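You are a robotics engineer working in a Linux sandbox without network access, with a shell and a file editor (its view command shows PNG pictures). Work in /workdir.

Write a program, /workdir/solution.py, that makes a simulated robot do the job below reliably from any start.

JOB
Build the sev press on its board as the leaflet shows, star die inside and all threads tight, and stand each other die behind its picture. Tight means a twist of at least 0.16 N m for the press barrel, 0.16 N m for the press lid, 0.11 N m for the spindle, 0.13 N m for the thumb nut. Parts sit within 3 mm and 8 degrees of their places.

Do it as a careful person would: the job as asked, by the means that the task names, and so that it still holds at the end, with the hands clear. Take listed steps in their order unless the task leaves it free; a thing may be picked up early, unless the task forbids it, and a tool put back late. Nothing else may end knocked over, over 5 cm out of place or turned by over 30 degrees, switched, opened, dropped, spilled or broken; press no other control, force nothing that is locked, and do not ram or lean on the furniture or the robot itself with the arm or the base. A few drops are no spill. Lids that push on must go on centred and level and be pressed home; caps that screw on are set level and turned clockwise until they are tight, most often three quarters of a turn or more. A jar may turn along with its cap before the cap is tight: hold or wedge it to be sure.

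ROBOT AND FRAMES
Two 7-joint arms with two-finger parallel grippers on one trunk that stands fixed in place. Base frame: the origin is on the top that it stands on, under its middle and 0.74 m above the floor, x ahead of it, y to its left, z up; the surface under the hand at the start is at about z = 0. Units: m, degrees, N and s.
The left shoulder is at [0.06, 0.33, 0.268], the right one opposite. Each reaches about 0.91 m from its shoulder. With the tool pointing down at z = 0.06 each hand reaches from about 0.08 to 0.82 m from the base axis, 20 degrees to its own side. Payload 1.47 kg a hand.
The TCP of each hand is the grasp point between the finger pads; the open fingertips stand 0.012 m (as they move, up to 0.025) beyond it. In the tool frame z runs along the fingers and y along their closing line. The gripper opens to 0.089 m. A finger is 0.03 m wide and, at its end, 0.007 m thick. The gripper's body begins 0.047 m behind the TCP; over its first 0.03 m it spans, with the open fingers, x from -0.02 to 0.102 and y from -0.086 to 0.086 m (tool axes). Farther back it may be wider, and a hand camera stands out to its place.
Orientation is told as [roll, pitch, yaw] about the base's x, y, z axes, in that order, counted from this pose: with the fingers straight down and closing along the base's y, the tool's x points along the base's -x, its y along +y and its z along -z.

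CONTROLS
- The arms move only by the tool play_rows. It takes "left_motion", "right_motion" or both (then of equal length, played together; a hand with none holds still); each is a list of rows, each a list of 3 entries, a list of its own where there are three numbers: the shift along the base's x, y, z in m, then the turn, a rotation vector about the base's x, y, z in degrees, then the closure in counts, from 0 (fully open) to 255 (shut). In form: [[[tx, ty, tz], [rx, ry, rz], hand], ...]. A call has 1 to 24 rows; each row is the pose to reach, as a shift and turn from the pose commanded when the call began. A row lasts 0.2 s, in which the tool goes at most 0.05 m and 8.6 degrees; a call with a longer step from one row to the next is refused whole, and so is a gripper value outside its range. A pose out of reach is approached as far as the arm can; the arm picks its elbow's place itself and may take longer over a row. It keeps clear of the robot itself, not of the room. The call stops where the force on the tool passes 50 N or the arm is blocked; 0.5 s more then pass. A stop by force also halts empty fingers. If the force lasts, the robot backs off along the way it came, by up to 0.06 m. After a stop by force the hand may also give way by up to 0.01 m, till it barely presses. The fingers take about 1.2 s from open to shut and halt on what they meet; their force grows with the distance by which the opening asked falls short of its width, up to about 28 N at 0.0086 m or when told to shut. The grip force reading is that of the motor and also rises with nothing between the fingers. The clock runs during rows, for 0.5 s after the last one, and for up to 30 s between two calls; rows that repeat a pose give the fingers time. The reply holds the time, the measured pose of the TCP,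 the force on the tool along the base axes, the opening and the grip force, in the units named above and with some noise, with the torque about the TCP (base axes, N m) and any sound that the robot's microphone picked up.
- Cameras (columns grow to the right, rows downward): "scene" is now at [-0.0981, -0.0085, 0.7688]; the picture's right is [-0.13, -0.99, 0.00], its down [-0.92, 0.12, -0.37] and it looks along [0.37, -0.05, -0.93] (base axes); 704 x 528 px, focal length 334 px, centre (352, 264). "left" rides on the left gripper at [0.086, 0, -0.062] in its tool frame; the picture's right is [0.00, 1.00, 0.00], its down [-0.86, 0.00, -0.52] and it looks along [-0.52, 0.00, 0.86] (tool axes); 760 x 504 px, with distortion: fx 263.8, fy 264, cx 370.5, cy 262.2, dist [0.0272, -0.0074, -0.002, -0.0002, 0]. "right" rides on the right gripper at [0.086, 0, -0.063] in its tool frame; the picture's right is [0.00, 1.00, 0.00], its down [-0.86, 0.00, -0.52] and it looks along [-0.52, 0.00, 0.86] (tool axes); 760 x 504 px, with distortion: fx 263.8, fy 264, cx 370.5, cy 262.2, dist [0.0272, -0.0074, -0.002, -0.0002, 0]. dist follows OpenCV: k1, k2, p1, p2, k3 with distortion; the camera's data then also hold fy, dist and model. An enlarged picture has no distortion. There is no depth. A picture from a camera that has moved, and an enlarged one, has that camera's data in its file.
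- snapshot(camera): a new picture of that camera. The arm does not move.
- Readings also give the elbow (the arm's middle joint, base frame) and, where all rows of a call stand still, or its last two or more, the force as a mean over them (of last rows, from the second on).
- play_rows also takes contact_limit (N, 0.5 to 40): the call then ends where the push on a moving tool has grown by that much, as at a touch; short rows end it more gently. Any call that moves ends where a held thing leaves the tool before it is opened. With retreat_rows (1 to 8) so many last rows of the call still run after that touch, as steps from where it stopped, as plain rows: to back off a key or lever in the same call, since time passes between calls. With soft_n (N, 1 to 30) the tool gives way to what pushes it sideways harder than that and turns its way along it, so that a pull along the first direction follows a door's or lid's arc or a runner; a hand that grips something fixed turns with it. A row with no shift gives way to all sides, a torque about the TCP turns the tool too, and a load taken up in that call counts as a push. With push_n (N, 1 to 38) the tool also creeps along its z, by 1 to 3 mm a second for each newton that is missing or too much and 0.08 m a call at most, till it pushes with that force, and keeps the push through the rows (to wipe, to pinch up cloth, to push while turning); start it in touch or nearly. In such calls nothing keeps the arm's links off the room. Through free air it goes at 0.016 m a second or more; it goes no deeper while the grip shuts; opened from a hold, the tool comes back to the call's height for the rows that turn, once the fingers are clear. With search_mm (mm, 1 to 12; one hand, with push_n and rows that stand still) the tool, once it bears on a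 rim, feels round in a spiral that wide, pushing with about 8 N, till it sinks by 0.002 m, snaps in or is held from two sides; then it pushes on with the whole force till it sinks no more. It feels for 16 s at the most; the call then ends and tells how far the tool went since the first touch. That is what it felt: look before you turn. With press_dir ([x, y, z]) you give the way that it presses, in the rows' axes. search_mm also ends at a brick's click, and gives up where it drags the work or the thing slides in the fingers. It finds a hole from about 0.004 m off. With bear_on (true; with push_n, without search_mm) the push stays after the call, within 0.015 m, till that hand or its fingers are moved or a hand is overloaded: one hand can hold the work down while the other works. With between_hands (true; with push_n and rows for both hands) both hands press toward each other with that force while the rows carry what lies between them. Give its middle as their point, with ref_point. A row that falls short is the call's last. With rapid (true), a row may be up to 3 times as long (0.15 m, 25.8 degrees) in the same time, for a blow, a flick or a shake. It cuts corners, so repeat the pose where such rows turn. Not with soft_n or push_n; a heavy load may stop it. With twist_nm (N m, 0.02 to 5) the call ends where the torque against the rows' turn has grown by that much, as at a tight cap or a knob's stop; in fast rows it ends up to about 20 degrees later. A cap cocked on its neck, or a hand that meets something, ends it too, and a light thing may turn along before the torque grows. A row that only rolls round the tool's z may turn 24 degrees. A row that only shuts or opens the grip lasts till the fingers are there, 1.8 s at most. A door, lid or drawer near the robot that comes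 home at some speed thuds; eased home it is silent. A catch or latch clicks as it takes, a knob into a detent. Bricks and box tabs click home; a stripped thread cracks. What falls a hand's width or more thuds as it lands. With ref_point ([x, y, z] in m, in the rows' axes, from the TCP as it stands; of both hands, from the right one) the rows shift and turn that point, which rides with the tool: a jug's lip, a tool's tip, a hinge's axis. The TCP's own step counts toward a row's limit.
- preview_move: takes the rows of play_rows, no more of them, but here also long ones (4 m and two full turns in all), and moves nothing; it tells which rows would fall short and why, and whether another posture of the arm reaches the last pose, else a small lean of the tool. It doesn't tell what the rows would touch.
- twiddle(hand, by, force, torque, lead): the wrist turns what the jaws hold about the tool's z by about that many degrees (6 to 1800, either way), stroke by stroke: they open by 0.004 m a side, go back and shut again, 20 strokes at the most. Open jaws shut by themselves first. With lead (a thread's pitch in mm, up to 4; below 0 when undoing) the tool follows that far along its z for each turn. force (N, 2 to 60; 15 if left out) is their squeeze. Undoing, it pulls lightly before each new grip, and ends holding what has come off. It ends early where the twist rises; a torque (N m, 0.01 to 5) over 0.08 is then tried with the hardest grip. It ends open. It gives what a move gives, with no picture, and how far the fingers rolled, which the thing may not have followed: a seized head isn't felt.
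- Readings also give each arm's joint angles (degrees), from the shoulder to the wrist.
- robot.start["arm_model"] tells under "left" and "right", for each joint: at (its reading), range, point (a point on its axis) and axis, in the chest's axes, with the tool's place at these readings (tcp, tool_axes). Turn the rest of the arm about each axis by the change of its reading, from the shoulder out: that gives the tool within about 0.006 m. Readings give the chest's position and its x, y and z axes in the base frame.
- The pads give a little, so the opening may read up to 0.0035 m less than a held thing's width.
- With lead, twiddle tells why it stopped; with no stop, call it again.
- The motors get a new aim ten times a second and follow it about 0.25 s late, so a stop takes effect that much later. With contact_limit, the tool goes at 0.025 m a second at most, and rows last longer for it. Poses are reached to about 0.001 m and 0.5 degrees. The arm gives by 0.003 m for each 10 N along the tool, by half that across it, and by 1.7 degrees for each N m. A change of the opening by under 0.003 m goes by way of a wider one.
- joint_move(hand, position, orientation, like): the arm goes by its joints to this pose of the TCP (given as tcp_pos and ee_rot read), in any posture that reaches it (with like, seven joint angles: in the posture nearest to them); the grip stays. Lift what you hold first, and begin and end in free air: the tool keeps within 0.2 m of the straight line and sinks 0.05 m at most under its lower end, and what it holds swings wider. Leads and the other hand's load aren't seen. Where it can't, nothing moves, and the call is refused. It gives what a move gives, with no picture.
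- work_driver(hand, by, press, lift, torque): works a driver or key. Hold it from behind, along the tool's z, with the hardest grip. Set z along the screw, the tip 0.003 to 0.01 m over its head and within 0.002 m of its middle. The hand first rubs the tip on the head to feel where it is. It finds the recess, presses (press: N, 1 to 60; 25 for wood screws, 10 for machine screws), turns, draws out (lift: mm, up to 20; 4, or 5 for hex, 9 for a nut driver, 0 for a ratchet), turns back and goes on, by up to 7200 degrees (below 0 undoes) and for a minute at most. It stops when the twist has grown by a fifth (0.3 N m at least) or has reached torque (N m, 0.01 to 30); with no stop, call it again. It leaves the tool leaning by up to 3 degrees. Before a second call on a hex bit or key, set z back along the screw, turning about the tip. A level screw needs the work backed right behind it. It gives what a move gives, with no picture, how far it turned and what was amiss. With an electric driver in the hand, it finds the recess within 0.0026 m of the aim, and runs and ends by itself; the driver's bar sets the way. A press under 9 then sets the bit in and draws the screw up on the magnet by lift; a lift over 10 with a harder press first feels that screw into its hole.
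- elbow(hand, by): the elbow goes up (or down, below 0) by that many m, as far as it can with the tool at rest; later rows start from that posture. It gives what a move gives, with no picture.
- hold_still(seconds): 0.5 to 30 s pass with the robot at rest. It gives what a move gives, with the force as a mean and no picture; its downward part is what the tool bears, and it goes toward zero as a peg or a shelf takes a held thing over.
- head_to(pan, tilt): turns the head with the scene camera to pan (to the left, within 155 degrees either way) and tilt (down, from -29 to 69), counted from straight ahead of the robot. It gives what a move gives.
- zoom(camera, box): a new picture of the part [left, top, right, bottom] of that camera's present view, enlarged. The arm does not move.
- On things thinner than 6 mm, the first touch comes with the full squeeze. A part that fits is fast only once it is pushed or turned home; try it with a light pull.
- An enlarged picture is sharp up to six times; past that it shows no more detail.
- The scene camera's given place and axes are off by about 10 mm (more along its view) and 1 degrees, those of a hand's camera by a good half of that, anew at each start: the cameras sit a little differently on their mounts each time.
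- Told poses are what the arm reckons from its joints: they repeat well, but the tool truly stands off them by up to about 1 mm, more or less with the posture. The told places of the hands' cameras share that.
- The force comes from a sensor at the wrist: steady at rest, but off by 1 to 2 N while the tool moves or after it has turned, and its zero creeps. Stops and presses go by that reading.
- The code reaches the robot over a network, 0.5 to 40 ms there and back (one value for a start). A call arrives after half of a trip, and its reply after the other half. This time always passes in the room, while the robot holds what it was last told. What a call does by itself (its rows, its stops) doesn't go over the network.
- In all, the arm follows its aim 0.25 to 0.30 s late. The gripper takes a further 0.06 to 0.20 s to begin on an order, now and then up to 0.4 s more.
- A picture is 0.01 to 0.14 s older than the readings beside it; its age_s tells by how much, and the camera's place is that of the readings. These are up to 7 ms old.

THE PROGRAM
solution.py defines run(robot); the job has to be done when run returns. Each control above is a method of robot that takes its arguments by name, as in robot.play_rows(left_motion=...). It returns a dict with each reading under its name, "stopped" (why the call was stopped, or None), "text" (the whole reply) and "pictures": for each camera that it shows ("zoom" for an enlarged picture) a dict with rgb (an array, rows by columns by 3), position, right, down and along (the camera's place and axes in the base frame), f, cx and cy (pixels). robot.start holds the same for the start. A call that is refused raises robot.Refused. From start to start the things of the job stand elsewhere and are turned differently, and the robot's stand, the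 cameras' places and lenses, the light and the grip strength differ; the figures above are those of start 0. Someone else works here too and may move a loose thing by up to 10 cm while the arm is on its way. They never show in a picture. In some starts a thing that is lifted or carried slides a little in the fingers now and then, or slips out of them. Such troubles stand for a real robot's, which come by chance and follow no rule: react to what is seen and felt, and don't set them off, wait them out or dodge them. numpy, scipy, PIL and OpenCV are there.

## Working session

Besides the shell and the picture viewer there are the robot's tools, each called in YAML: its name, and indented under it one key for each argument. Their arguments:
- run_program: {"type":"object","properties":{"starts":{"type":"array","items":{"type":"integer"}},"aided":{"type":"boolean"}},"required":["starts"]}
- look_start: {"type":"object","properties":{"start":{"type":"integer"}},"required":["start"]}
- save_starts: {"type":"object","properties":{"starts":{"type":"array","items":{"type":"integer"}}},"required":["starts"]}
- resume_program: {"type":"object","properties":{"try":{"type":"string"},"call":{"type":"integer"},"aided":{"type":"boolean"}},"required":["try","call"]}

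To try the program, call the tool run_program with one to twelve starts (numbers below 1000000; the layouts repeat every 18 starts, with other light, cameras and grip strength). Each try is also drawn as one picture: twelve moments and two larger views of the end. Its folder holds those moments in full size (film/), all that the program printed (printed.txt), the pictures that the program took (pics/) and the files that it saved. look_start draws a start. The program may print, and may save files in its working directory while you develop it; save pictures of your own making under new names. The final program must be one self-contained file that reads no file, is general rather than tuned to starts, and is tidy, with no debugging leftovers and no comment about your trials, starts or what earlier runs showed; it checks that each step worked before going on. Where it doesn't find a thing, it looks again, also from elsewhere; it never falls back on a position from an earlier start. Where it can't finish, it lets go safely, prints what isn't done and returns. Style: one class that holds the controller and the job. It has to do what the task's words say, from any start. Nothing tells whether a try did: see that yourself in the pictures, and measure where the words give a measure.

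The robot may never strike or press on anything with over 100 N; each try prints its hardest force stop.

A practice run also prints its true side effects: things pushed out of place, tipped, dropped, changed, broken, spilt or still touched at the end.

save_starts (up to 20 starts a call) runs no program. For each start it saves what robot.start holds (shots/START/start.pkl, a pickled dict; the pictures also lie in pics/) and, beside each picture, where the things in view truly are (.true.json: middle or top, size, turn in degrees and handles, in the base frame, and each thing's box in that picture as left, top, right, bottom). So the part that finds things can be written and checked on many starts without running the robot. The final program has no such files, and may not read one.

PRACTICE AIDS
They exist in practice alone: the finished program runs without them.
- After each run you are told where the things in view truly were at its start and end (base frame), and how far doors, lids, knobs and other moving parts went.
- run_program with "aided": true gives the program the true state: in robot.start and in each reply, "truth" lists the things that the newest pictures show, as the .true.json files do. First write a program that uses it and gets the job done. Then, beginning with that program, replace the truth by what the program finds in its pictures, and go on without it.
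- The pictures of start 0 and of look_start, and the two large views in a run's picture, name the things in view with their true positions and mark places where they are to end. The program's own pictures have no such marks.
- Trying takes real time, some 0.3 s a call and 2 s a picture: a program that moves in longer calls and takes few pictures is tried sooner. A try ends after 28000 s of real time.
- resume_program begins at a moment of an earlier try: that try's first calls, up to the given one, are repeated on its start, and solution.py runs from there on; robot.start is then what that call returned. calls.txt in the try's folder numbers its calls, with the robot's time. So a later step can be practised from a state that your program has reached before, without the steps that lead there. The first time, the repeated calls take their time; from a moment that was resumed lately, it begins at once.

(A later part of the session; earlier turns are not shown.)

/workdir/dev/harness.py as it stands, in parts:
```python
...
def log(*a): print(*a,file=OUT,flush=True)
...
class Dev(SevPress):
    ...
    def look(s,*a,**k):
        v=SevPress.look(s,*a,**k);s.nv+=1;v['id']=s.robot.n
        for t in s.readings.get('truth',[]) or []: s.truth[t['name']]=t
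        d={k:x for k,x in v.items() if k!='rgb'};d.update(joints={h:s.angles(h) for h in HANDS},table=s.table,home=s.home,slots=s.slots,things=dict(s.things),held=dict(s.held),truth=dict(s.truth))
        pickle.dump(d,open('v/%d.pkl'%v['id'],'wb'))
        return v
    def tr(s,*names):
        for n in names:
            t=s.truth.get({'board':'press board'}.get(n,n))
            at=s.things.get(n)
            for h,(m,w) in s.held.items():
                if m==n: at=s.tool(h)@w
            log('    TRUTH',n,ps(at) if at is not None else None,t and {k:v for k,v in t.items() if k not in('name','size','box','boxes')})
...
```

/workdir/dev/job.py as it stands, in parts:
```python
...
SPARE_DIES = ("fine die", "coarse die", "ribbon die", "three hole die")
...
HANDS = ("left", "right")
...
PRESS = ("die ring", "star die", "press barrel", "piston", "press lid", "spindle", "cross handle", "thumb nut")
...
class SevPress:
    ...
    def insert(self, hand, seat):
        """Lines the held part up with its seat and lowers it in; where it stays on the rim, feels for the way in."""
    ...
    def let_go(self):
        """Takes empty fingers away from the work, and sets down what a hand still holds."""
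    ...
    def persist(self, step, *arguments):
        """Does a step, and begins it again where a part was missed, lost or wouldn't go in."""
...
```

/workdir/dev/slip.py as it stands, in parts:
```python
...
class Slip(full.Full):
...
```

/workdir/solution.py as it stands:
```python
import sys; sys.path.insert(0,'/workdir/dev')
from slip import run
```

```bash
cd /workdir; cat dev/harness.py; cat dev/slip.py; cat dev/extest.py; cat dev/rs.sh dev/st.sh; cat dev/fake.py
```

```text
import sys,os,time,pickle,functools,traceback,glob
import numpy as np,cv2
import job
from job import *
np.set_printoptions(precision=4,suppress=True,linewidth=200)
def ps(a):
    a=np.asarray(a);z=a[:3,2]
    return '(%.1f %.1f %.1f y%.1f t%.1f,%.1f)'%(*(a[:3,3]*1000),yaw_of(a),*np.degrees(np.arcsin(np.clip(z[:2],-1,1))))
def fmt(x):
    if isinstance(x,np.ndarray): return ps(x) if x.shape==(4,4) else (str(x) if x.size<8 else '..')
    if isinstance(x,dict): return 'v%s'%x.get('id') if 'rgb' in x else '{..}'
    if isinstance(x,(list,tuple)): return '['+' '.join(fmt(y) for y in x[:4])+(' +%d'%(len(x)-4) if len(x)>4 else '')+']'
    if isinstance(x,(float,np.floating)): return '%.4g'%x
    return str(x)
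def rundir(r): return glob.glob('/workdir/runs/%03d_*'%r)[0] if isinstance(r,int) else '/workdir/runs/%03d_start%d'%tuple(r)
def angle_between(a,b): return np.degrees(np.arccos(np.clip(a@b,-1,1)))
job.print=lambda *a:log('PRINT',*a)
class Proxy:
    def __init__(s,r,n=0): s._r=r;s.n=n;s.cap=n+(500 if n else 1150);s.h='left';s.start=r.start;s.Refused=r.Refused
    def __getattr__(s,k):
        def f(**kw):
            s.n+=1
            if s.n>s.cap: raise SystemError('too many calls')
            try: r=getattr(s._r,k)(**kw)
            except s.Refused as e: log(f'  #{s.n} {k} REFUSED {e}');raise
            if k in('zoom','snapshot'): return r
            if k=='preview_move':
                if 'every row' not in r['text']: log(f'  #{s.n} preview',r['text'][:130])
                return r
            h=kw.get('hand') or ('left' if 'left_motion' in kw else 'right' if 'right_motion' in kw else getattr(s,'h','left'));s.h=h
            o={a:b for a,b in kw.items() if not a.endswith('_motion') and a not in('hand','like','position','orientation')}
            m=kw.get(h+'_motion');extra=[l for l in r['text'].split('\n') if not l.startswith(('clock','left_','right_','chest','head pan','left joints allow','right joints allow'))]
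            log(f"  #{s.n} t{r['clock']} {k[:5]} {h[0]}{len(m) if m else ''} {o or ''} p{np.round(np.array(r[h+'_tcp_pos'])*1000,1).tolist()} r{r[h+'_ee_rot']} F{r.get(h+'_mean force',r[h+'_contact_force'])} Tz{r[h+'_ft_torque'][2]} w{r[h+'_grip_width']*1000:.1f}/{r[h+'_gripper_force']} q{[round(x) for x in r[h+'_joint angles']]}",*extra)
            return r
        return f
OUT=None;T0=time.time()
def log(*a): print(*a,file=OUT,flush=True)
QUIET={'at_hand','put_in','on_table','painted','haunts','way_out','measure_table','obstacles','forget','shut','shunned','holds','outlook','ways_to_grip','travel_cheaply','overviews','views_around','unexplained','strays','measure_lying','home_of','search_lying','call','arm_model','tool','angles','opening','solids','play','move','lift','grip','hand_skin','clearance','follow','in_reach','route','homes','occluders','look','park','go_home','rise','look_at','ranked','locate','grips','place','riders','grasps','headroom','seats','over','height','twist','steer','views_of','travel','parking','overhand','swing','sighting','persist','centre_on','feel_load','work','build'}
STATE=['aim','closure','lens','mount','head','correction','things','held','slot','built','arms']
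class Dev(SevPress):
    def __init__(s,robot,resume=None):
        global OUT;OUT=open('out.txt','w');os.makedirs('v',exist_ok=True);s.nv=0;s.depth=0
        if resume is None: SevPress.__init__(s,Proxy(robot))
        else:
            s.__dict__.update(pickle.load(open(rundir(resume[0])+'/cp_%d.pkl'%resume[1],'rb')));s.robot=Proxy(robot,resume[1])
            s.last_seen={k:v if v.ndim==2 else pose(v) for k,v in s.last_seen.items()}
        s.truth={t['name']:t for t in robot.start.get('truth',[])}
    def checkpoint(s,tag=''):
        d={k:v for k,v in s.__dict__.items() if k not in('robot','depth')};d['readings']={k:v for k,v in s.readings.items() if k!='pictures'}
        pickle.dump(d,open('cp_%d.pkl'%s.robot.n,'wb'));log('CHECKPOINT',s.robot.n,tag,'real %.0f'%(time.time()-T0))
    def look(s,*a,**k):
        v=SevPress.look(s,*a,**k);s.nv+=1;v['id']=s.robot.n
        for t in s.readings.get('truth',[]) or []: s.truth[t['name']]=t
        d={k:x for k,x in v.items() if k!='rgb'};d.update(joints={h:s.angles(h) for h in HANDS},table=s.table,home=s.home,slots=s.slots,things=dict(s.things),held=dict(s.held),truth=dict(s.truth))
        pickle.dump(d,open('v/%d.pkl'%v['id'],'wb'))
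        return v
    def tr(s,*names):
        for n in names:
            t=s.truth.get({'board':'press board'}.get(n,n))
            at=s.things.get(n)
            for h,(m,w) in s.held.items():
                if m==n: at=s.tool(h)@w
            log('    TRUTH',n,ps(at) if at is not None else None,t and {k:v for k,v in t.items() if k not in('name','size','box','boxes')})
    def report(s):
        for n,at in s.things.items():
            t=s.truth.get({'board':'press board','leaflet':'sev press leaflet'}.get(n,n))
            log('   ',n,ps(at),(t['centre'],t['yaw'],t['tilt'],t['foot_top_z']) if t else '')
def wrapm(name,f):
    @functools.wraps(f)
    def g(s,*a,**k):
        n0=s.robot.n;leaf=name in('measure','search','adjust')
        if not leaf: log(' '*s.depth+'>',name,*[fmt(x) for x in a],*[f'{p}={fmt(x)}' for p,x in k.items()])
        s.depth+=1
        try: r=f(s,*a,**k)
        finally: s.depth-=1
        if leaf: log(' '*s.depth+'=',name,*[fmt(x) for x in a[:3]],'->',fmt(r))
        elif r is not None: log(' '*s.depth+'<',name,fmt(r))
        return r
    return g
for name,f in list(vars(SevPress).items()):
    if callable(f) and not isinstance(f,staticmethod) and not name.startswith('_') and name not in QUIET: setattr(Dev,name,wrapm(name,f))
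_detect=job.detect
def detect_logged(view,shape,*a):
    r=_detect(view,shape,*a)
    if r and OUT and r[0]>0.4: log('      detect',fmt(view),[n for n,m in MODELS.items() if m is shape][0],fmt(r))
    return r
job.detect=detect_logged
def guarded(f):
    def g(robot):
        try: f(robot)
        except Exception: log(traceback.format_exc());print(traceback.format_exc()[-600:])
        log('real %.0f'%(time.time()-T0))
    return g
def loadview(run,i):
    d=rundir(run);v=pickle.load(open(f'{d}/v/{i}.pkl','rb'))
    ids=sorted(int(os.path.basename(p)[:-4]) for p in glob.glob(d+'/v/*.pkl'));pics=sorted(glob.glob(d+'/pics/*_zoom.png'),key=lambda p:int(os.path.basename(p).split('_')[0]))
    v['rgb']=cv2.imread(pics[ids.index(i)-len(ids)])[...,::-1].copy();return v
import sys; sys.path.insert(0,'/workdir/dev')
from harness import *
import full
class Slip(full.Full):
    def drop(s,hand,why):
        name=s.held[hand][0];del s.plan[name];rng=s.rng;slim=name in SLENDER+('star die','piston')
        k=rng.uniform(0.3,1,2)*rng.choice([-1,1],2)*(8 if slim or why=='seat' else 20)
        if s.aim[hand][2,3]<0.12: s.lift(hand,0.03)
        hold=s.held.pop(hand);a=s.aim[hand]
        s.move(hand,a@turn('y',k[0])@turn('x',k[1]),rest=1);s.grip(hand,s.opening(hand)+0.006);s.call('hold_still',seconds=1.5);s.grip(hand,0)
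        s.move(hand,a,rest=1);s.held[hand]=hold;s.last_seen[name]=s.tool(hand)@hold[1]
        log('SLIP',name,why,'z%.0f'%(a[2,3]*1000));s.feel_load(hand)
    def lift_off(s,hand,name,within):
        Dev.lift_off(s,hand,name,within);s.tr(name)
        if s.plan.get(name)=='lift': s.drop(hand,'lift')
    def bring(s,hand):
        name=s.held[hand][0];s.carrying=s.plan.get(name)=='carry'
        try: r=Dev.bring(s,hand)
        finally: s.carrying=False
        if s.plan.get(name)=='seat': s.drop(hand,'seat')
        return r
    def play(s,hand,poses,**o):
        if s.carrying and hand in s.held and len(poses)>8 and np.linalg.norm((poses[-1]-poses[0])[:2,3])>0.08:
            s.carrying=False;n=int(len(poses)*s.rng.uniform(.2,.8));SevPress.play(s,hand,poses[:n]+poses[n-1:n]*2,**o);s.drop(hand,'carry');poses=poses[n:]
        return SevPress.play(s,hand,poses,**o)
    def settle(s,name,at):
        SevPress.settle(s,name,at);t=s.truth[name];at=s.things[name]
        log('FOUND',name,'err',np.round((carry(at,MODELS[name]['middle'])-t['centre'])*1000,1),'tilt %.0f true %.0f'%(angle_between(at[:3,2],UP),t['tilt']),'z%.0f'%(t['centre'][2]*1000),s.carrier.get(name,''))
        s.checkpoint('found')
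def start(robot,plan=None):
    me=int(os.getcwd().split('start')[-1]);s=Slip(robot);s.rng=np.random.default_rng(me);s.carrying=False
    names=[SPARE_DIES[me%4]]+[PRESS[i] for i in sorted(s.rng.choice(8,3,replace=False))]
    s.plan=plan or {n:s.rng.choice(['lift','lift','carry','seat']) for n in names};log('PLAN',s.plan);return s
@guarded
def run(robot):
    s=start(robot);s.work();s.look('scene');s.tr(*s.truth)
import sys;sys.path.insert(0,'/workdir/dev')
from exset import *
import multiprocessing as mp
def state(c):
    s=SevPress(R(0));vs=[loadview(c['run'],i) for i in c['ids']];v=vs[0];s.things=dict(v['things']);s.things.pop(c['name'],None)
    s.body=COLUMNS+placed(turn('z',pickle.load(open(f"/workdir/shots/{c['run'][1]%18}/start.pkl",'rb'))['head pan, tilt'][0]),MAST);s.table=v.get('table',np.array([[-.15,-.85],[.8,.75]]))
    s.home=v.get('home',{});s.slots=v.get('slots',dict(zip(SPARE_DIES,SLOTS)))
    def gen(*a):
        for v in vs:
            for h in HANDS: s.readings[h+'_joint angles']=v['joints'][h] if 'joints' in v else s.parking(h)[1]
            yield v
    s.views_around=gen;return s,vs
def one(c):
    cv2.setNumThreads(1);s,vs=state(c);t0=time.time()
    merit,at,ctr=s.examine(c['name'],c['point'],c['radius']);txt='%-26s %s tilt%3.0f merit %.2f'%(c['tag'],'here' if c['here'] else 'away',c['tilt'],merit);ok=False
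    if ctr is not None: txt+=' hull %.0f'%(1000*np.linalg.norm(ctr-c['centre']))
    if at is not None:
        e=(carry(at,MODELS[c['name']]['middle'])-c['centre'])*1000;t=angle_between(at[:3,2],UP);tt=abs(90-c['tilt']) if c['name'] in SPARE_DIES else c['tilt']
        if MODELS[c['name']]['tilts']==90: t,tt=min(t,180-t),min(tt,180-tt)
        ok=np.linalg.norm(e)<3 and abs(t-tt)<3;txt+=' err %.1f dtilt %.0f %.0fs'%(np.linalg.norm(e),t-tt,time.time()-t0)
    return txt,at,merit,ok
if __name__=='__main__':
    cs=[c for c in cases(eval(sys.argv[1])) if len(sys.argv)<4 or any(a in c['tag'] for a in sys.argv[3:])]
    with mp.Pool(2) as p: rs=p.map(one,cs,1)
    ims=[]
    for c,r in zip(cs,rs):
        if sys.argv[2]!='bad' or (c['here'] and not r[3]) or (r[3] and r[2]<.45) or (not r[3] and r[2]>.2): print(r[0],'' if r[3] else 'BAD')
        if sys.argv[2]=='show':
            for i in c['ids']: ims.append(crop(loadview(c['run'],i),c['centre'] if c['here'] else c['point'],MODELS[c['name']]['radius']+0.006,[(c['name'],r[1])] if r[1] is not None else []))
    if ims: sheet(ims,cols=3,w=390)
    print('good',sorted(round(float(r[2]),2) for r in rs if r[3])[:12],sum(r[3] for r in rs),'of',sum(c['here'] for c in cs),'wrong',sorted(round(float(r[2]),2) for r in rs if not r[3])[-6:])
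#!/bin/bash
for d in /workdir/runs/$(printf %03d $1)_*; do echo "== $(basename $d)"; grep 'TROUBLE\|^FOUND\|^RESULT\|^SLIP\|CHECKPOINT.*\(dropped\|trouble\|failed\)\|^real\|REFUSED\|> hand_over\|> pick_up\|> drag\|> set_down\|> examine\|PRINT\|^[A-Za-z]*Error' $d/out.txt | sed 's/CHECKPOINT//; s/ real [0-9]*$//; s/press //; s/LookupError//; s/^ *> //; s/^examine.*/ex/; s/^pick_up.*/pick/; s/TROUBLE.*slipped out.*/slipped/; s/ trouble$//; s/PRINT The is built.*/DONE/; s/^FOUND [a-z ]* err/FOUND/; s/  */ /g' | uniq -c | sed 's/^ *1 //; s/^ *//' | tr '\n' ';' | sed 's/;SLIP/\n SLIP/g'; echo; done
#!/bin/bash
for d in /workdir/runs/$(printf %03d $1)_*; do echo "== $(basename $d) $(grep 'TROUBLE\|CHECKPOINT.*\(trouble\|failed\)\|PRINT\|^[A-Za-z]*Error\|^real\|REFUSED\|out of reach,' $d/out.txt | sed 's/CHECKPOINT//; s/ real [0-9]*$//; s/press //; s/ die//; s/PRINT The is built.*/DONE/; s/TROUBLE //; s/LookupError//; s/.*out of reach,.*/short/; s/.*REFUSED.*/refused/; s/ out of the fingers//' | uniq -c | sed 's/^ *1 //; s/^ *//' | tr '\n' ';')"; done
"""kinematic dry run of the recovery planners on random fallen poses"""
import sys;sys.path.insert(0,'/workdir/dev')
from why import *
import multiprocessing as mp,warnings;warnings.simplefilter('ignore')
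class F(SevPress):
    def setq(s,h,q):
        t=arm_chain(s.arms[h],q)[0];s.readings[h+'_joint angles']=list(q);s.readings[h+'_tcp_pos']=t[:3,3];s.readings[h+'_ee_rot']=Rotation.from_matrix((t@turn('y',180))[:3,:3]).as_euler('xyz',degrees=True);s.aim[h]=t
    def play(s,h,poses,**o):
        q=s.angles(h)
        for p in poses[::2]+poses[-1:]:
            q=arm_solve(s.arms[h],p,q)
            if q is None: raise LookupError('short')
        s.setq(h,q);s.aim[h]=poses[-1]
        s.readings[h+'_grip_width']=s.width[h] if s.closure[h]==SHUT else 0.0893*(1-s.closure[h]/SHUT)
    def swing(s,h,q): s.setq(h,q)
    def in_reach(s,h,w): return s.follow(h,s.angles(h),w) is not None
    def locate(s,*a): return True
    def check_hold(s,h): pass
def lying(s,name,rng,kind):
    sh=MODELS[name];home=s.things.pop(name)
    R={'side':turn('y',{'piston':103,'spindle':84}.get(name,90)),'inv':turn('x',180),'flat':np.eye(4),'edge':turn('x',90),'lean':turn('y',25)}[kind]
    if name=='die ring' and kind=='side': R=turn('x',90)
    for _ in range(300):
        at=turn('z',rng.uniform(0,360))@R@pose(-sh['middle']);at=pose(np.r_[home[:2,3]+rng.uniform(-.08,.08,2),-carry(at,sh['skin'])[:,2].min()])@at
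        if distance(s.solids(),carry(at,sh['skin'])).min()>0.003: return at
        if name in SPARE_DIES and rng.uniform()<.3:
            at=shift(z=.0181)@at
            if distance(s.solids(),carry(at,sh['skin'])).min()>0 and distance(s.solids(),at[:3,3])<0.002: return at
CASES=[('thumb nut','side'),('thumb nut','inv'),('die ring','side'),('die ring','inv'),('press lid','side'),('press lid','inv'),('press barrel','side'),('piston','side'),('spindle','side'),('cross handle','edge'),('star die','flat'),('fine die','flat'),('ribbon die','flat')]
def lean(t): return '%d/%d'%(np.degrees(np.arctan2(t[2,0],-t[2,2])),np.degrees(np.arcsin(t[2,1])))
def one(a):
    k,(name,kind)=a;rng=np.random.default_rng(k);order=list(SPARE_DIES+PRESS)
    m=mk(k,order[:order.index(name)]);s=F(R(k));s.things=m.things;s.slots=m.slots;s.built=m.built;s.table=np.array([[-.15,-.75],[.78,.7]])
    for h in HANDS: s.setq(h,s.parking(h)[1])
    s.things[name]=at=lying(s,name,rng,kind);t0=time.time()
    out='%2d %-12s %-4s r%3d gap%3d '%(k,name,kind,min(np.linalg.norm(from_shoulder(h,at[:3,3])) for h in HANDS)*1000,1000*distance(s.solids([name]),carry(at,MODELS[name]['skin'])).min())
    try:
        h=s.pick_up(name)
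        if h is None:
            w=s.way_out(name);s.drag(name);return out+'DRAG %s %.0fs'%((w*1000).round(),time.time()-t0)
        w=s.held[h][1];c=carry(w,HOLDS[name][0].spot[:3,3])*1000;way=s.outlook(name,w,s.width[h]*1000)[1]
        out+='%s w%.0f lean %s x%.0f d%.1f %s %.0fs '%(h[0],s.width[h]*1000,lean(s.aim[h]),c[0],finger_tip(s.width[h])*1000-c[2],way,time.time()-t0)
        if way=='pass': g=s.hand_over(h);out+='-> %s %s'%(ps(s.aim[g]),s.angles(h).round())
        elif way=='lay':
            s.set_down(h);p=s.aim[h]@shift(z=.07)@w;out+='-> lean %s tilt %.0f drop %.0f'%(lean(s.aim[h]),angle_between(p[:3,2],UP),1+1000*carry(p,MODELS[name]['skin'])[:,2].min())
    except (RuntimeError,LookupError) as e: out+='FAIL '+str(e)
    return out+' %.0fs'%(time.time()-t0)
if __name__=='__main__':
    jobs=[(k,c) for c in CASES for k in eval(sys.argv[1]) if len(sys.argv)<4 or any(a in ' '.join(c) for a in sys.argv[3:])]
    with mp.Pool(2) as p: rs=p.map(one,jobs,1)
    for r in rs:
        if sys.argv[2]=='all' or 'FAIL' in r or 'DRAG' in r: print(r)
    print(len(rs),'cases; longest',max(int(r.split()[-1][:-1]) for r in rs))
```

```bash
cd /workdir; export OMP_NUM_THREADS=1 OPENBLAS_NUM_THREADS=1; time python3 dev/extest.py "(33,)" all "55 spindle" "60 fine" "64 thumb" "54 star" 2>&1 | tail -40
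```

```text
33/54 star die 449         here tilt 25 merit 0.69 hull 11 err 1.2 dtilt -5 8s BAD
33/54 star die 466         here tilt 24 merit 0.78 hull 11 err 0.6 dtilt 0 9s 
33/55 spindle 426          here tilt 94 merit 0.35 hull 29 err 1.1 dtilt 1 15s 
33/55 spindle 440          here tilt 94 merit 0.28 hull 3 err 0.6 dtilt 1 17s 
33/55 spindle 454          away tilt 94 merit 0.00 BAD
33/55 spindle 593          away tilt 94 merit 0.16 hull 528 err 532.4 dtilt 49 11s BAD
33/55 spindle 599          away tilt 94 merit 0.10 hull 597 err 594.3 dtilt 44 12s BAD
33/55 spindle 619          away tilt 94 merit 0.05 hull 641 err 655.2 dtilt 7 10s BAD
33/55 spindle 629          away tilt 94 merit 0.00 BAD
33/55 spindle 650          away tilt 94 merit 0.00 err 345.3 dtilt -93 0s BAD
33/55 spindle 673          away tilt 94 merit 0.10 hull 639 err 656.6 dtilt 62 13s BAD
33/55 spindle 683          away tilt 94 merit 0.17 hull 675 err 685.3 dtilt -45 7s BAD
33/55 spindle 690          away tilt 94 merit 0.23 hull 645 err 643.6 dtilt -80 11s BAD
33/55 spindle 697          away tilt 94 merit 0.09 hull 672 err 682.7 dtilt -58 14s BAD
33/55 spindle 719          away tilt 94 merit 0.14 hull 617 err 616.0 dtilt 75 13s BAD
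33/55 spindle 729          away tilt 94 merit 0.13 hull 625 err 627.1 dtilt -12 11s BAD
33/55 spindle 743          away tilt 94 merit 0.12 hull 623 err 637.3 dtilt 74 12s BAD
33/55 spindle 752          away tilt 94 merit 0.13 hull 638 err 641.4 dtilt -53 10s BAD
33/55 spindle 765          away tilt 94 merit 0.10 hull 646 err 647.9 dtilt 1 7s BAD
33/55 spindle 814          away tilt 94 merit 0.00 BAD
33/60 fine die 71          here tilt 24 merit 0.75 hull 4 err 0.6 dtilt 24 5s BAD
33/60 fine die 89          away tilt 24 merit 0.00 BAD
33/60 fine die 126         away tilt 24 merit 0.00 BAD
33/60 fine die 138         away tilt 24 merit 0.00 err 171.5 dtilt 24 0s BAD
33/60 fine die 214         away tilt 24 merit 0.00 BAD
33/60 fine die 224         away tilt 24 merit 0.31 hull 684 err 686.1 dtilt -34 4s BAD
33/60 fine die 255         away tilt 24 merit 0.39 hull 682 err 677.4 dtilt -53 5s BAD
33/60 fine die 277         away tilt 24 merit 0.24 hull 665 err 679.7 dtilt -65 4s BAD
33/60 fine die 1232        away tilt 24 merit 0.32 hull 666 err 675.7 dtilt -52 4s BAD
33/60 fine die 1400        away tilt 24 merit 0.33 hull 669 err 676.9 dtilt -47 4s BAD
33/60 fine die 1409        away tilt 24 merit 0.34 hull 656 err 671.3 dtilt -61 4s BAD
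33/60 fine die 1431        away tilt 24 merit 0.31 hull 677 err 680.7 dtilt -32 3s BAD
33/64 thumb nut 577        here tilt 88 merit 0.61 hull 6 err 2.5 dtilt -65 7s BAD
33/64 thumb nut 606        here tilt 88 merit 0.51 hull 3 err 1.8 dtilt -0 6s 
33/64 thumb nut 631        here tilt  0 merit 0.83 hull 5 err 1.0 dtilt 0 6s 
good [0.28, 0.35, 0.51, 0.78, 0.83] 5 of 8 wrong [0.33, 0.34, 0.39, 0.61, 0.69, 0.75]
real	2m1.369s
user	3m55.264s
sys	0m0.863s
```

```bash
cd /workdir; cat dev/full.py; cat dev/rec.py; grep -n CHECKPOINT runs/033_start54/out.txt | head -30; grep -n CHECKPOINT runs/033_start62/out.txt | head -30; grep -n CHECKPOINT runs/033_start55/out.txt | head -30
```

```text
import sys; sys.path.insert(0,'/workdir/dev')
from harness import *
class Full(Dev):
    def prepare(s):
        Dev.prepare(s);s.report();s.checkpoint('prepared')
    def take(s,name):
        h=Dev.take(s,name);s.tr(name);return h
    def check_hold(s,h):
        w=s.held[h][1];SevPress.check_hold(s,h)
        if s.held[h][1] is not w: log('    SLID',s.held[h][0],np.round(step_between(w,s.held[h][1])*[1000,1000,1000,57,57,57],1))
    def insert(s,hand,seat):
        n=s.held[hand][0];s.tr(n);Dev.insert(s,hand,seat);log('    height',round(s.height(hand,seat),1))
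    def fit(s,name):
        try: Dev.fit(s,name)
        except Exception as e:
            log('TROUBLE',name,repr(e));log(traceback.format_exc() if type(e) not in(LookupError,RuntimeError) else '');s.checkpoint('trouble')
            for c in (s.robot.h,'scene'): s.look(c)
            s.tr(name);raise
        s.tr(name,'board');s.built.append(name);s.checkpoint(name);s.built.pop()
    def build(s):
        try: SevPress.build(s)
        except Exception:
            log(traceback.format_exc());s.checkpoint('failed');raise
@guarded
def run(robot):
    s=Full(robot);s.work();s.look('scene');s.tr(*s.truth)
import sys; sys.path.insert(0,'/workdir/dev')
from harness import *
class D(Dev):
    def lift_off(s,hand,name,within):
        SevPress.lift_off(s,hand,name,within);s.tr(name)
        if name in s.todrop:
            s.todrop.remove(name);rng=s.rng;slim=name in SLENDER+('star die',)
            k=rng.uniform(0.5,1,2)*rng.choice([-1,1],2)*(14 if slim else 32)
            s.move(hand,shift(z=rng.uniform(0.03,0.08))@s.aim[hand]@turn('y',k[0])@turn('x',k[1]),rest=0)
            s.held.pop(hand);s.grip(hand,(GRIPS[name].width+14)*MM);s.lift(hand,0.05);s.call('hold_still',seconds=2)
            s.checkpoint('dropped '+name);raise LookupError('dropped')
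    def settle(s,name,at):
        SevPress.settle(s,name,at);t=s.truth[name];at=s.things[name]
        log('FOUND',name,'err',np.round((carry(at,MODELS[name]['middle'])-t['centre'])*1000,1),'tilt %.0f true %.0f'%(angle_between(at[:3,2],UP),t['tilt']),'z%.0f'%(t['centre'][2]*1000),s.carrier.get(name,''))
    def trial(s,name):
        try:
            if name in SPARE_DIES: s.fit(name);s.built.append(name);log('RESULT',name,'fitted');return
            h=s.fetch(name)
            if h is None: log('RESULT',name,'in seat');return
            s.look_at(h,name,s.tool(h)@s.held[h][1]);t=s.truth[name]
            log('RESULT',name,'err',np.round((carry(s.tool(h)@s.held[h][1],MODELS[name]['middle'])-t['centre'])*1000,1),'tilt',t['tilt'])
            s.set_down(h)
        except LookupError as e:
            if 'dropped' not in str(e): log('TROUBLE',name,repr(e));s.checkpoint('trouble')
            raise
def go(s,names):
    for name in names:
        try:
            s.persist(s.trial,name)
            if name not in s.things: s.hunt(name)
        except Exception as e:
            log(traceback.format_exc());log('RESULT',name,'FAILED',e);s.checkpoint('failed');s.look(s.robot.h);s.tr(name)
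            try: s.let_go()
            except Exception: log(traceback.format_exc());s.held.clear()
@guarded
def run(robot):
    me=int(os.getcwd().split('start')[-1])
    s=D(robot);s.rng=np.random.default_rng(me);s.todrop=[];s.prepare();s.persist(s.draw_out)
    names=[[SPARE_DIES[me%4],'thumb nut','press lid','spindle'],['star die','die ring','piston',SPARE_DIES[me%4]],['cross handle','press barrel','spindle','thumb nut']][me%3]
    s.todrop=list(names);s.checkpoint('prepared');go(s,names)
100:CHECKPOINT 60 prepared real 255
160:CHECKPOINT 92 fine die real 305
220:CHECKPOINT 129 coarse die real 377
249:CHECKPOINT 145 trouble real 393
265:CHECKPOINT 160 found real 413
285:CHECKPOINT 172 trouble real 438
306:CHECKPOINT 192 found real 471
367:CHECKPOINT 236 ribbon die real 535
405:CHECKPOINT 258 trouble real 563
469:CHECKPOINT 331 found real 659
533:CHECKPOINT 375 three hole die real 722
591:CHECKPOINT 408 die ring real 758
638:CHECKPOINT 438 trouble real 789
656:CHECKPOINT 456 found real 810
673:CHECKPOINT 473 found real 846
690:CHECKPOINT 490 found real 883
708:CHECKPOINT 508 found real 923
725:CHECKPOINT 525 found real 960
742:CHECKPOINT 542 found real 998
759:CHECKPOINT 559 found real 1041
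769:CHECKPOINT 565 trouble real 1055
795:CHECKPOINT 567 failed real 1057
92:CHECKPOINT 52 prepared real 258
145:CHECKPOINT 77 fine die real 325
200:CHECKPOINT 106 coarse die real 387
239:CHECKPOINT 129 trouble real 415
255:CHECKPOINT 144 found real 437
311:CHECKPOINT 182 ribbon die real 494
355:CHECKPOINT 203 three hole die real 518
424:CHECKPOINT 251 die ring real 597
476:CHECKPOINT 281 star die real 631
516:CHECKPOINT 306 trouble real 656
534:CHECKPOINT 323 found real 676
568:CHECKPOINT 355 found real 743
625:CHECKPOINT 390 trouble real 889
684:CHECKPOINT 462 found real 1019
741:CHECKPOINT 497 trouble real 1267
776:CHECKPOINT 544 found real 1430
833:CHECKPOINT 579 trouble real 1627
868:CHECKPOINT 626 found real 1749
925:CHECKPOINT 661 trouble real 1958
960:CHECKPOINT 708 found real 2092
1017:CHECKPOINT 743 trouble real 2271
1058:CHECKPOINT 797 found real 2363
1115:CHECKPOINT 832 trouble real 2557
1156:CHECKPOINT 886 found real 2660
1213:CHECKPOINT 921 trouble real 2830
1248:CHECKPOINT 968 found real 2922
1305:CHECKPOINT 1003 trouble real 3097
1353:CHECKPOINT 1065 found real 3210
1411:CHECKPOINT 1100 trouble real 3361
1446:CHECKPOINT 1147 found real 3443
97:CHECKPOINT 53 prepared real 225
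142:CHECKPOINT 74 fine die real 253
197:CHECKPOINT 103 coarse die real 297
244:CHECKPOINT 128 ribbon die real 350
273:CHECKPOINT 144 trouble real 367
289:CHECKPOINT 159 found real 392
346:CHECKPOINT 198 three hole die real 455
396:CHECKPOINT 226 die ring real 488
451:CHECKPOINT 259 star die real 529
542:CHECKPOINT 325 press barrel real 692
592:CHECKPOINT 352 piston real 724
656:CHECKPOINT 391 press lid real 832
696:CHECKPOINT 415 trouble real 857
1173:CHECKPOINT 982 trouble real 2379
1205:CHECKPOINT 984 failed real 2380
```

```bash
cd /workdir; cat > dev/res.py <<'E'
"""goes on with the whole job from a checkpoint; AT maps the start to (run, call, number of parts to fit)"""
import sys; sys.path.insert(0,'/workdir/dev')
from harness import *
import slip
AT=eval(open('/workdir/dev/at.txt').read())
@guarded
def run(robot):
    me=int(os.getcwd().split('start')[-1]);r,n,count=AT[me]
    s=slip.Slip(robot,((r,me),n));s.plan={};s.carrying=False
    for k,v in dict(blocked=[],dead_ends={h:[] for h in HANDS},walls=[],home={},last_seen={},width=dict.fromkeys(HANDS,0)).items(): s.__dict__.setdefault(k,v)
    try:
        s.let_go()
        for name in [x for x in SPARE_DIES+PRESS if x not in s.built][:count]:
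            s.persist(s.fit,name);s.built.append(name)
    except (RuntimeError,LookupError) as e: log('PRINT stopped',e)
    s.let_go();s.look('scene');s.tr(*s.truth)
E
echo "{54:(33,456,1),62:(33,355,1),55:(33,415,1),39:(32,254,1),60:(33,63,1)}" > dev/at.txt
printf "import sys; sys.path.insert(0,'/workdir/dev')\nfrom res import run\n" > solution.py
```

```text
(no output)
```

resume_program:
  try: "033_start54"
  call: 456
  aided: true

```text
start 54: the program ran to its end; ended at 1396 s after 341 calls; force stops 0; side effects: none; picture: runs/034_start54/film.png
truly, at the start (base frame, m): press board middle [0.193, -0.095, 0.012], turned -89.0 degrees; die ring middle [0.334, 0.004, 0.01], turned -114.0 degrees; fine die middle [0.301, -0.31, 0.029], turned -90.0 degrees; coarse die middle [0.181, -0.31, 0.029], turned -90.0 degrees; ribbon die middle [0.361, -0.311, 0.029], turned -90.0 degrees; three hole die middle [0.241, -0.31, 0.029], turned -90.0 degrees; star die middle [0.261, -0.462, 0.026], turned -81.0 degrees; piston middle [0.417, 0.103, 0.037], turned 88.0 degrees; cross handle middle [0.134, 0.084, 0.008], turned 19.0 degrees; press barrel middle [0.285, 0.353, 0.048], turned 51.0 degrees; press lid middle [0.037, 0.183, 0.014], turned 149.0 degrees; spindle middle [0.34, -0.449, 0.062], turned -81.0 degrees; thumb nut middle [0.258, 0.127, 0.01], turned -106.0 degrees; sev press leaflet middle [0.524, -0.153, 0.133], turned -93.0 degrees; die holder middle [0.271, -0.31, 0.009], turned -90.0 degrees; parts holder middle [0.301, -0.455, 0.02], turned -81.0 degrees
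truly, at the end (base frame, m): press board middle [0.193, -0.095, 0.012], turned -89.0 degrees; die ring middle [0.192, -0.03, 0.026], turned -26.0 degrees; fine die middle [0.234, -0.12, 0.036], turned -89.0 degrees; coarse die middle [0.235, -0.187, 0.035], turned -88.0 degrees; ribbon die middle [0.177, -0.12, 0.035], turned 91.0 degrees; three hole die middle [0.178, -0.187, 0.035], turned -89.0 degrees; star die middle [0.19, -0.032, 0.028], turned 87.0 degrees; piston middle [0.417, 0.103, 0.037], turned 88.0 degrees; cross handle middle [0.134, 0.084, 0.008], turned 19.0 degrees; press barrel middle [0.285, 0.353, 0.048], turned 51.0 degrees; press lid middle [0.037, 0.183, 0.014], turned 149.0 degrees; spindle middle [0.34, -0.449, 0.062], turned -81.0 degrees; thumb nut middle [0.258, 0.127, 0.01], turned -106.0 degrees; die holder middle [0.301, -0.307, 0.009], turned -90.0 degrees; parts holder middle [0.301, -0.455, 0.02], turned -81.0 degrees; sev press leaflet middle [0.524, -0.153, 0.133], turned -93.0 degrees
```

```bash
cd /workdir; cut -c1-230 runs/034_start54/out.txt | head -90; dev/rs.sh 34 | cut -c1-900
```

```text
> let_go
  #457 t652.4 play_ l2  p[191.8, -30.8, 140.7] r[-0.1, -0.1, -150.1] F[-0.03, -0.72, 1.41] Tz0.01 w88.5/0.2 q[-10, -38, 75, 139, 43, 60, 67]
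  #458 t654.0 play_ l5  p[192.2, -30.7, 201.0] r[-0.1, -0.1, -150.1] F[-0.22, -0.64, 1.41] Tz0.01 w88.5/0.1 q[-6, -41, 65, 134, 39, 71, 68]
> fit star die
 > fetch star die
  > pick_up star die
  #460 t660.4 play_ l4  p[191.9, -30.6, 349.5] r[0.0, -0.1, -150.1] F[0.0, -0.1, 1.2] Tz0.0 w88.5/0.1 q[-6, -39, 53, 113, 30, 92, 71]
  #461 t662.7 joint l  p[339.9, 460.7, 350.1] r[0.0, -0.1, -155.2] F[0.4, -0.5, 1.3] Tz0.01 w88.5/0.1 q[-24, -33, -1, 126, 0, 86, 0]
  #462 t664.4 play_ r2  p[339.9, -460.1, 350.1] r[-0.1, -0.1, 154.9] F[-0.59, 1.53, 1.36] Tz-0.03 w68.5/0.0 q[-24, -33, -1, 127, 0, 86, 0]
  #464 t669.1 play_ r21  p[197.5, -16.4, 128.0] r[-0.1, -15.1, -115.5] F[-0.15, 1.73, 0.98] Tz0.01 w68.5/0.1 q[6, -8, 59, 137, 8, 62, -5]
   = measure v465 star die (190.1 -33.9 30.4 y84.0 t7.3,15.4) -> [(190.2 -33.7 29.7 y88.9 t6.0,16.0) 0.6842]
  #466 t670.2 play_ r2  p[197.6, -16.5, 128.0] r[-0.1, -15.1, -115.5] F[-0.41, 1.45, 1.48] Tz0.02 w68.5/0.0 q[6, -8, 59, 137, 8, 62, -5]
   > close_in right star die (9.0 0.0 18.5 y-18.9 t2.1,0.0) 50.8
  #467 t674.8 play_ r20 {'contact_limit': 6} p[188.9, -36.7, 50.5] r[-0.1, -15.1, -111.0] F[0.18, -0.04, -0.03] Tz0.0 w68.5/0.0 q[6, 5, 60, 146, -6, 47, 3]
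  #468 t676.1 play_ r2  p[189.5, -38.1, 51.0] r[0.2, -15.2, -110.7] F[1.12, -2.26, 1.66] Tz0.24 w66.0/28.0 q[6, 4, 60, 146, -6, 47, 2]
TROUBLE star die LookupError('the fingers missed the star die')

CHECKPOINT 468 trouble real 376
    TRUTH star die None {'centre': [0.19, -0.033, 0.029], 'yaw': 86.0, 'tilt': 25, 'foot_top_z': [0.013, 0.045]}
> let_go
  #471 t677.9 play_ r2  p[189.5, -38.4, 51.0] r[0.3, -15.2, -110.7] F[0.09, -0.24, -0.01] Tz0.0 w77.5/0.1 q[6, 4, 60, 146, -7, 47, 2]
  #472 t679.4 play_ r5  p[194.1, -22.2, 108.6] r[0.2, -14.8, -111.2] F[-0.17, -0.2, 0.23] Tz0.0 w77.5/0.1 q[7, -7, 60, 140, 6, 58, -7]
> fit star die
 > fetch star die
  > hunt star die
   > examine star die [ 0.1916 -0.0315  0.0204] 0.05044
  #474 t681.5 play_ r7  p[193.8, -22.0, 350.4] r[0.0, -14.8, -111.0] F[-0.1, -0.2, -0.2] Tz0.0 w77.5/0.1 q[10, -23, 45, 110, 12, 101, -17]
  #475 t683.3 joint r  p[339.8, -460.9, 349.5] r[-0.2, 0.0, 155.0] F[-0.4, 0.2, 0.1] Tz0.0 w77.5/0.1 q[-25, -33, 0, 127, 0, 86, 0]
  #476 t684.6 play_ l2  p[340.4, 460.1, 350.1] r[-0.1, -0.1, -155.2] F[-0.05, -0.56, 1.34] Tz0.01 w79.5/0.0 q[-24, -33, -1, 126, 0, 86, 0]
  #478 t689.4 play_ l21  p[191.3, -31.3, 141.4] r[0.0, 0.3, 120.4] F[0.33, -0.87, 0.58] Tz0.0 w79.5/0.0 q[6, -20, 63, 142, 24, 50, -8]
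  #481 t693.0 play_ l15  p[191.3, -31.4, 141.0] r[-0.1, 0.3, 30.3] F[0.53, 0.41, -1.45] Tz0.01 w79.5/0.1 q[22, -13, 47, 142, 14, 48, -90]
  #484 t698.5 play_ l24  p[191.8, -31.5, 140.7] r[-0.1, 0.2, -149.7] F[0.2, -0.5, 1.2] Tz0.02 w79.5/0.1 q[-10, -37, 75, 139, 42, 60, 68]
  #485 t699.6 play_ l3  p[191.4, -31.6, 140.8] r[-0.1, 0.2, -149.7] F[0.3, -0.57, 1.3] Tz0.01 w79.5/0.0 q[-10, -37, 75, 139, 42, 60, 68]
   < examine [0.7558 (189.2 -33.7 28.5 y86.3 t13.1,18.6) [ 0.1918 -0.0319  0.0181]]
FOUND star die err [-0.8 -0.7 -0.5] tilt 23 true 25 z29 
CHECKPOINT 486 found real 401
  > pick_up star die
  #488 t715.3 play_ l6  p[191.2, -31.5, 349.9] r[0.0, 0.2, -149.7] F[-0.1, -0.4, 1.4] Tz0.0 w79.5/0.1 q[-5, -38, 53, 113, 29, 92, 72]
  #489 t717.6 joint l  p[339.6, 460.6, 350.1] r[0.0, 0.0, -154.7] F[-0.3, -0.6, 1.7] Tz0.0 w79.5/0.0 q[-24, -33, -1, 127, 0, 86, 1]
  #490 t718.9 play_ r2  p[339.6, -460.0, 350.4] r[-0.1, 0.1, 155.1] F[-0.18, -0.12, 0.15] Tz-0.01 w68.5/0.0 q[-25, -33, 0, 127, 0, 86, 0]
  #492 t723.7 play_ r21  p[194.1, -24.7, 127.7] r[0.2, 0.2, -125.1] F[0.04, 0.15, -0.4] Tz0.01 w68.5/0.1 q[9, -32, 57, 151, 34, 52, -15]
   = measure v493 star die (189.2 -33.7 28.5 y86.3 t13.1,18.6) -> [(190.1 -33.6 29.8 y85.7 t13.3,18.5) 0.9394]
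  #494 t724.7 play_ r2  p[194.2, -24.9, 127.7] r[0.2, 0.2, -125.2] F[-0.24, -0.19, 0.04] Tz0.0 w68.5/0.0 q[9, -32, 57, 151, 34, 52, -15]
   > close_in right star die (-9.0 -0.0 18.5 y-31.6 t23.0,-0.0) 50.8
  #495 t729.3 play_ r20 {'contact_limit': 6} p[195.5, -24.7, 46.8] r[0.2, -0.1, -126.0] F[0.21, 0.21, 0.01] Tz0.0 w68.5/0.1 q[-8, -14, 79, 156, 28, 30, -8]
  #496 t730.6 play_ r2  p[195.6, -24.7, 47.0] r[0.2, 0.0, -126.0] F[0.41, -0.06, 0.6] Tz0.02 w68.0/28.1 q[-8, -14, 79, 155, 28, 30, -8]
TROUBLE star die LookupError('the fingers missed the star die')

CHECKPOINT 496 trouble real 417
    TRUTH star die None {'centre': [0.19, -0.033, 0.029], 'yaw': 86.0, 'tilt': 25, 'foot_top_z': [0.013, 0.045]}
> let_go
  #499 t732.0 play_ r2  p[195.7, -24.7, 47.0] r[0.1, -0.2, -126.0] F[0.27, 0.13, 0.2] Tz0.0 w79.3/0.1 q[-8, -14, 79, 155, 28, 31, -8]
  #500 t733.5 play_ r5  p[196.1, -25.1, 107.1] r[0.1, -0.1, -126.0] F[-0.17, -0.23, 0.29] Tz0.0 w79.3/0.1 q[7, -28, 61, 152, 33, 47, -13]
> fit star die
 > fetch star die
  > hunt star die
   > examine star die [ 0.1916 -0.0315  0.0204] 0.05044
  #502 t735.5 play_ r7  p[196.5, -25.0, 350.0] r[0.1, 0.0, -126.0] F[0.1, 0.1, -0.3] Tz-0.01 w79.3/0.0 q[10, -39, 38, 122, 23, 91, -12]
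  #503 t737.0 joint r  p[339.4, -460.9, 349.7] r[-0.5, 0.0, 154.7] F[0.1, 0.3, 0.2] Tz-0.01 w79.3/0.0 q[-26, -33, 0, 127, 0, 86, 0]
  #505 t741.7 play_ l21  p[191.8, -31.4, 141.4] r[0.1, 0.0, 119.8] F[0.33, -0.77, 0.65] Tz0.01 w79.5/0.1 q[4, -21, 64, 141, 25, 51, -9]
  #508 t745.3 play_ l15  p[191.8, -31.5, 140.9] r[0.0, 0.2, 29.8] F[0.69, 0.58, -1.44] Tz0.01 w79.5/0.0 q[20, -14, 49, 142, 14, 48, -91]
  #511 t750.8 play_ l24  p[191.8, -31.8, 140.7] r[-0.1, 0.0, -150.3] F[0.2, -0.5, 1.8] Tz0.0 w79.5/0.0 q[-10, -38, 75, 139, 43, 60, 67]
  #512 t751.9 play_ l3  p[191.9, -31.7, 140.7] r[-0.1, 0.0, -150.5] F[0.17, -0.52, 1.77] Tz0.0 w79.5/0.1 q[-10, -38, 75, 139, 43, 60, 66]
   < examine [0.7453 (189.2 -33.7 28.5 y86.3 t12.7,18.3) [ 0.1917 -0.0319  0.018 ]]
FOUND star die err [-0.8 -0.7 -0.5] tilt 23 true 25 z29 
CHECKPOINT 513 found real 438
  > pick_up star die
  #514 t764.2 play_ l2  p[191.9, -31.7, 140.7] r[-0.1, 0.0, -150.5] F[0.14, -0.64, 1.56] Tz0.0 w68.5/0.1 q[-10, -38, 75, 139, 43, 60, 66]
  #516 t769.5 play_ l24  p[183.6, -41.3, 127.6] r[0.1, 0.2, 54.8] F[0.53, 0.2, -0.77] Tz0.0 w68.5/0.1 q[14, -12, 57, 142, 14, 45, -64]
   = measure v517 star die (189.2 -33.7 28.5 y86.3 t12.7,18.3) -> [(187.8 -33.7 28.9 y90.7 t11.2,19.2) 0.6224]
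  #518 t770.6 play_ l2  p[183.6, -41.3, 127.7] r[0.1, 0.2, 54.8] F[0.37, 0.42, -0.51] Tz0.0 w68.5/0.0 q[14, -12, 57, 142, 14, 45, -64]
   > close_in left star die (-9.0 0.0 18.5 y148.7 t-22.5,0.0) 50.8
  #519 t774.6 play_ l20 {'contact_limit': 6} p[184.1, -40.2, 53.0] r[-0.3, -0.4, 58.6] F[-0.1, -0.3, 0.4] Tz0.0 w68.5/0.0 q[13, 8, 57, 145, -15, 31, -39] stopped in row 18 (left hand): the force on the tool changed by as much as w
TROUBLE star die LookupError('the fingers met something at the star die')

CHECKPOINT 519 trouble real 451
    TRUTH star die None {'centre': [0.19, -0.033, 0.029], 'yaw': 87.0, 'tilt': 25, 'foot_top_z': [0.013, 0.045]}
> let_go
  #522 t776.0 play_ l2  p[184.1, -40.2, 52.9] r[-0.3, -0.4, 58.6] F[0.06, -0.09, 0.13] Tz0.0 w80.5/0.0 q[13, 8, 57, 145, -15, 31, -39]
  #523 t777.5 play_ l5  p[183.9, -40.6, 113.2] r[-0.3, -0.3, 58.7] F[0.03, 0.05, 0.36] Tz0.0 w80.5/0.1 q[12, -9, 60, 143, 11, 42, -58]
> fit star die
 > fetch star die
  > hunt star die
   > examine star die [ 0.1916 -0.0315  0.0204] 0.05044
  #525 t780.5 play_ l12  p[191.5, -31.3, 140.8] r[-0.1, -0.2, 120.1] F[-0.39, -0.88, 1.55] Tz0.01 w80.5/0.0 q[4, -21, 65, 141, 24, 51, -9]
  #528 t784.1 play_ l15  p[191.6, -31.6, 141.0] r[0.0, -0.3, 30.4] F[0.03, 0.44, -0.78] Tz0.0 w80.5/0.1 q[20, -14, 49, 142, 14, 48, -90]
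  #531 t789.6 play_ l24  p[191.2, -31.6, 140.7] r[-0.1, 0.1, -149.5] F[0.0, -1.0, 2.0] Tz0.01 w80.5/0.1 q[-10, -38, 75, 139, 43, 61, 67]
  #532 t790.7 play_ l3  p[191.1, -31.5, 140.7] r[-0.1, 0.1, -149.7] F[-0.01, -1.07, 1.92] Tz0.01 w80.5/0.0 q[-10, -38, 75, 139, 43, 61, 67]
   < examine [0.7316 (189.1 -33.8 28.6 y86.8 t12.7,18.3) [ 0.1918 -0.0319  0.018 ]]
FOUND star die err [-0.9 -0.8 -0.4] tilt 23 true 25 z29 
== 034_start54
pick;TROUBLE star die ('the fingers missed the star die');468;ex;FOUND [-0.8 -0.7 -0.5] tilt 23 true 25 z29 ;pick;TROUBLE star die ('the fingers missed the star die');496;ex;FOUND [-0.8 -0.7 -0.5] tilt 23 true 25 z29 ;pick;TROUBLE star die ('the fingers met something at the star die');519;ex;FOUND [-0.9 -0.8 -0.4] tilt 23 true 25 z29 ;pick;TROUBLE star die ('the fingers missed the star die');540;ex;FOUND [-0.9 -0.3 -0.5] tilt 20 true 25 z29 ;pick;TROUBLE star die ('the fingers met something at the star die');566;ex;FOUND [-0.9 -0.6 -0.4] tilt 22 true 25 z29 ;pick;drag star die;ex;FOUND [-0.2 -0.9 0.2] tilt 22 true 24 z28 ;pick;drag star die;ex;FOUND [-0.8 -0.1 0.4] tilt 24 true 23 z28 ;pick;drag star die;ex;FOUND [-0.5 -0.1 0.4] tilt 23 true 23 z28 ;pick;drag star die;ex;FOUND [-0.4 -0.3 0.8] tilt 24 true 23 z28 ;pick;TROUBLE star die ('the fingers missed the star die');663;ex;FOUND [-1.
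```

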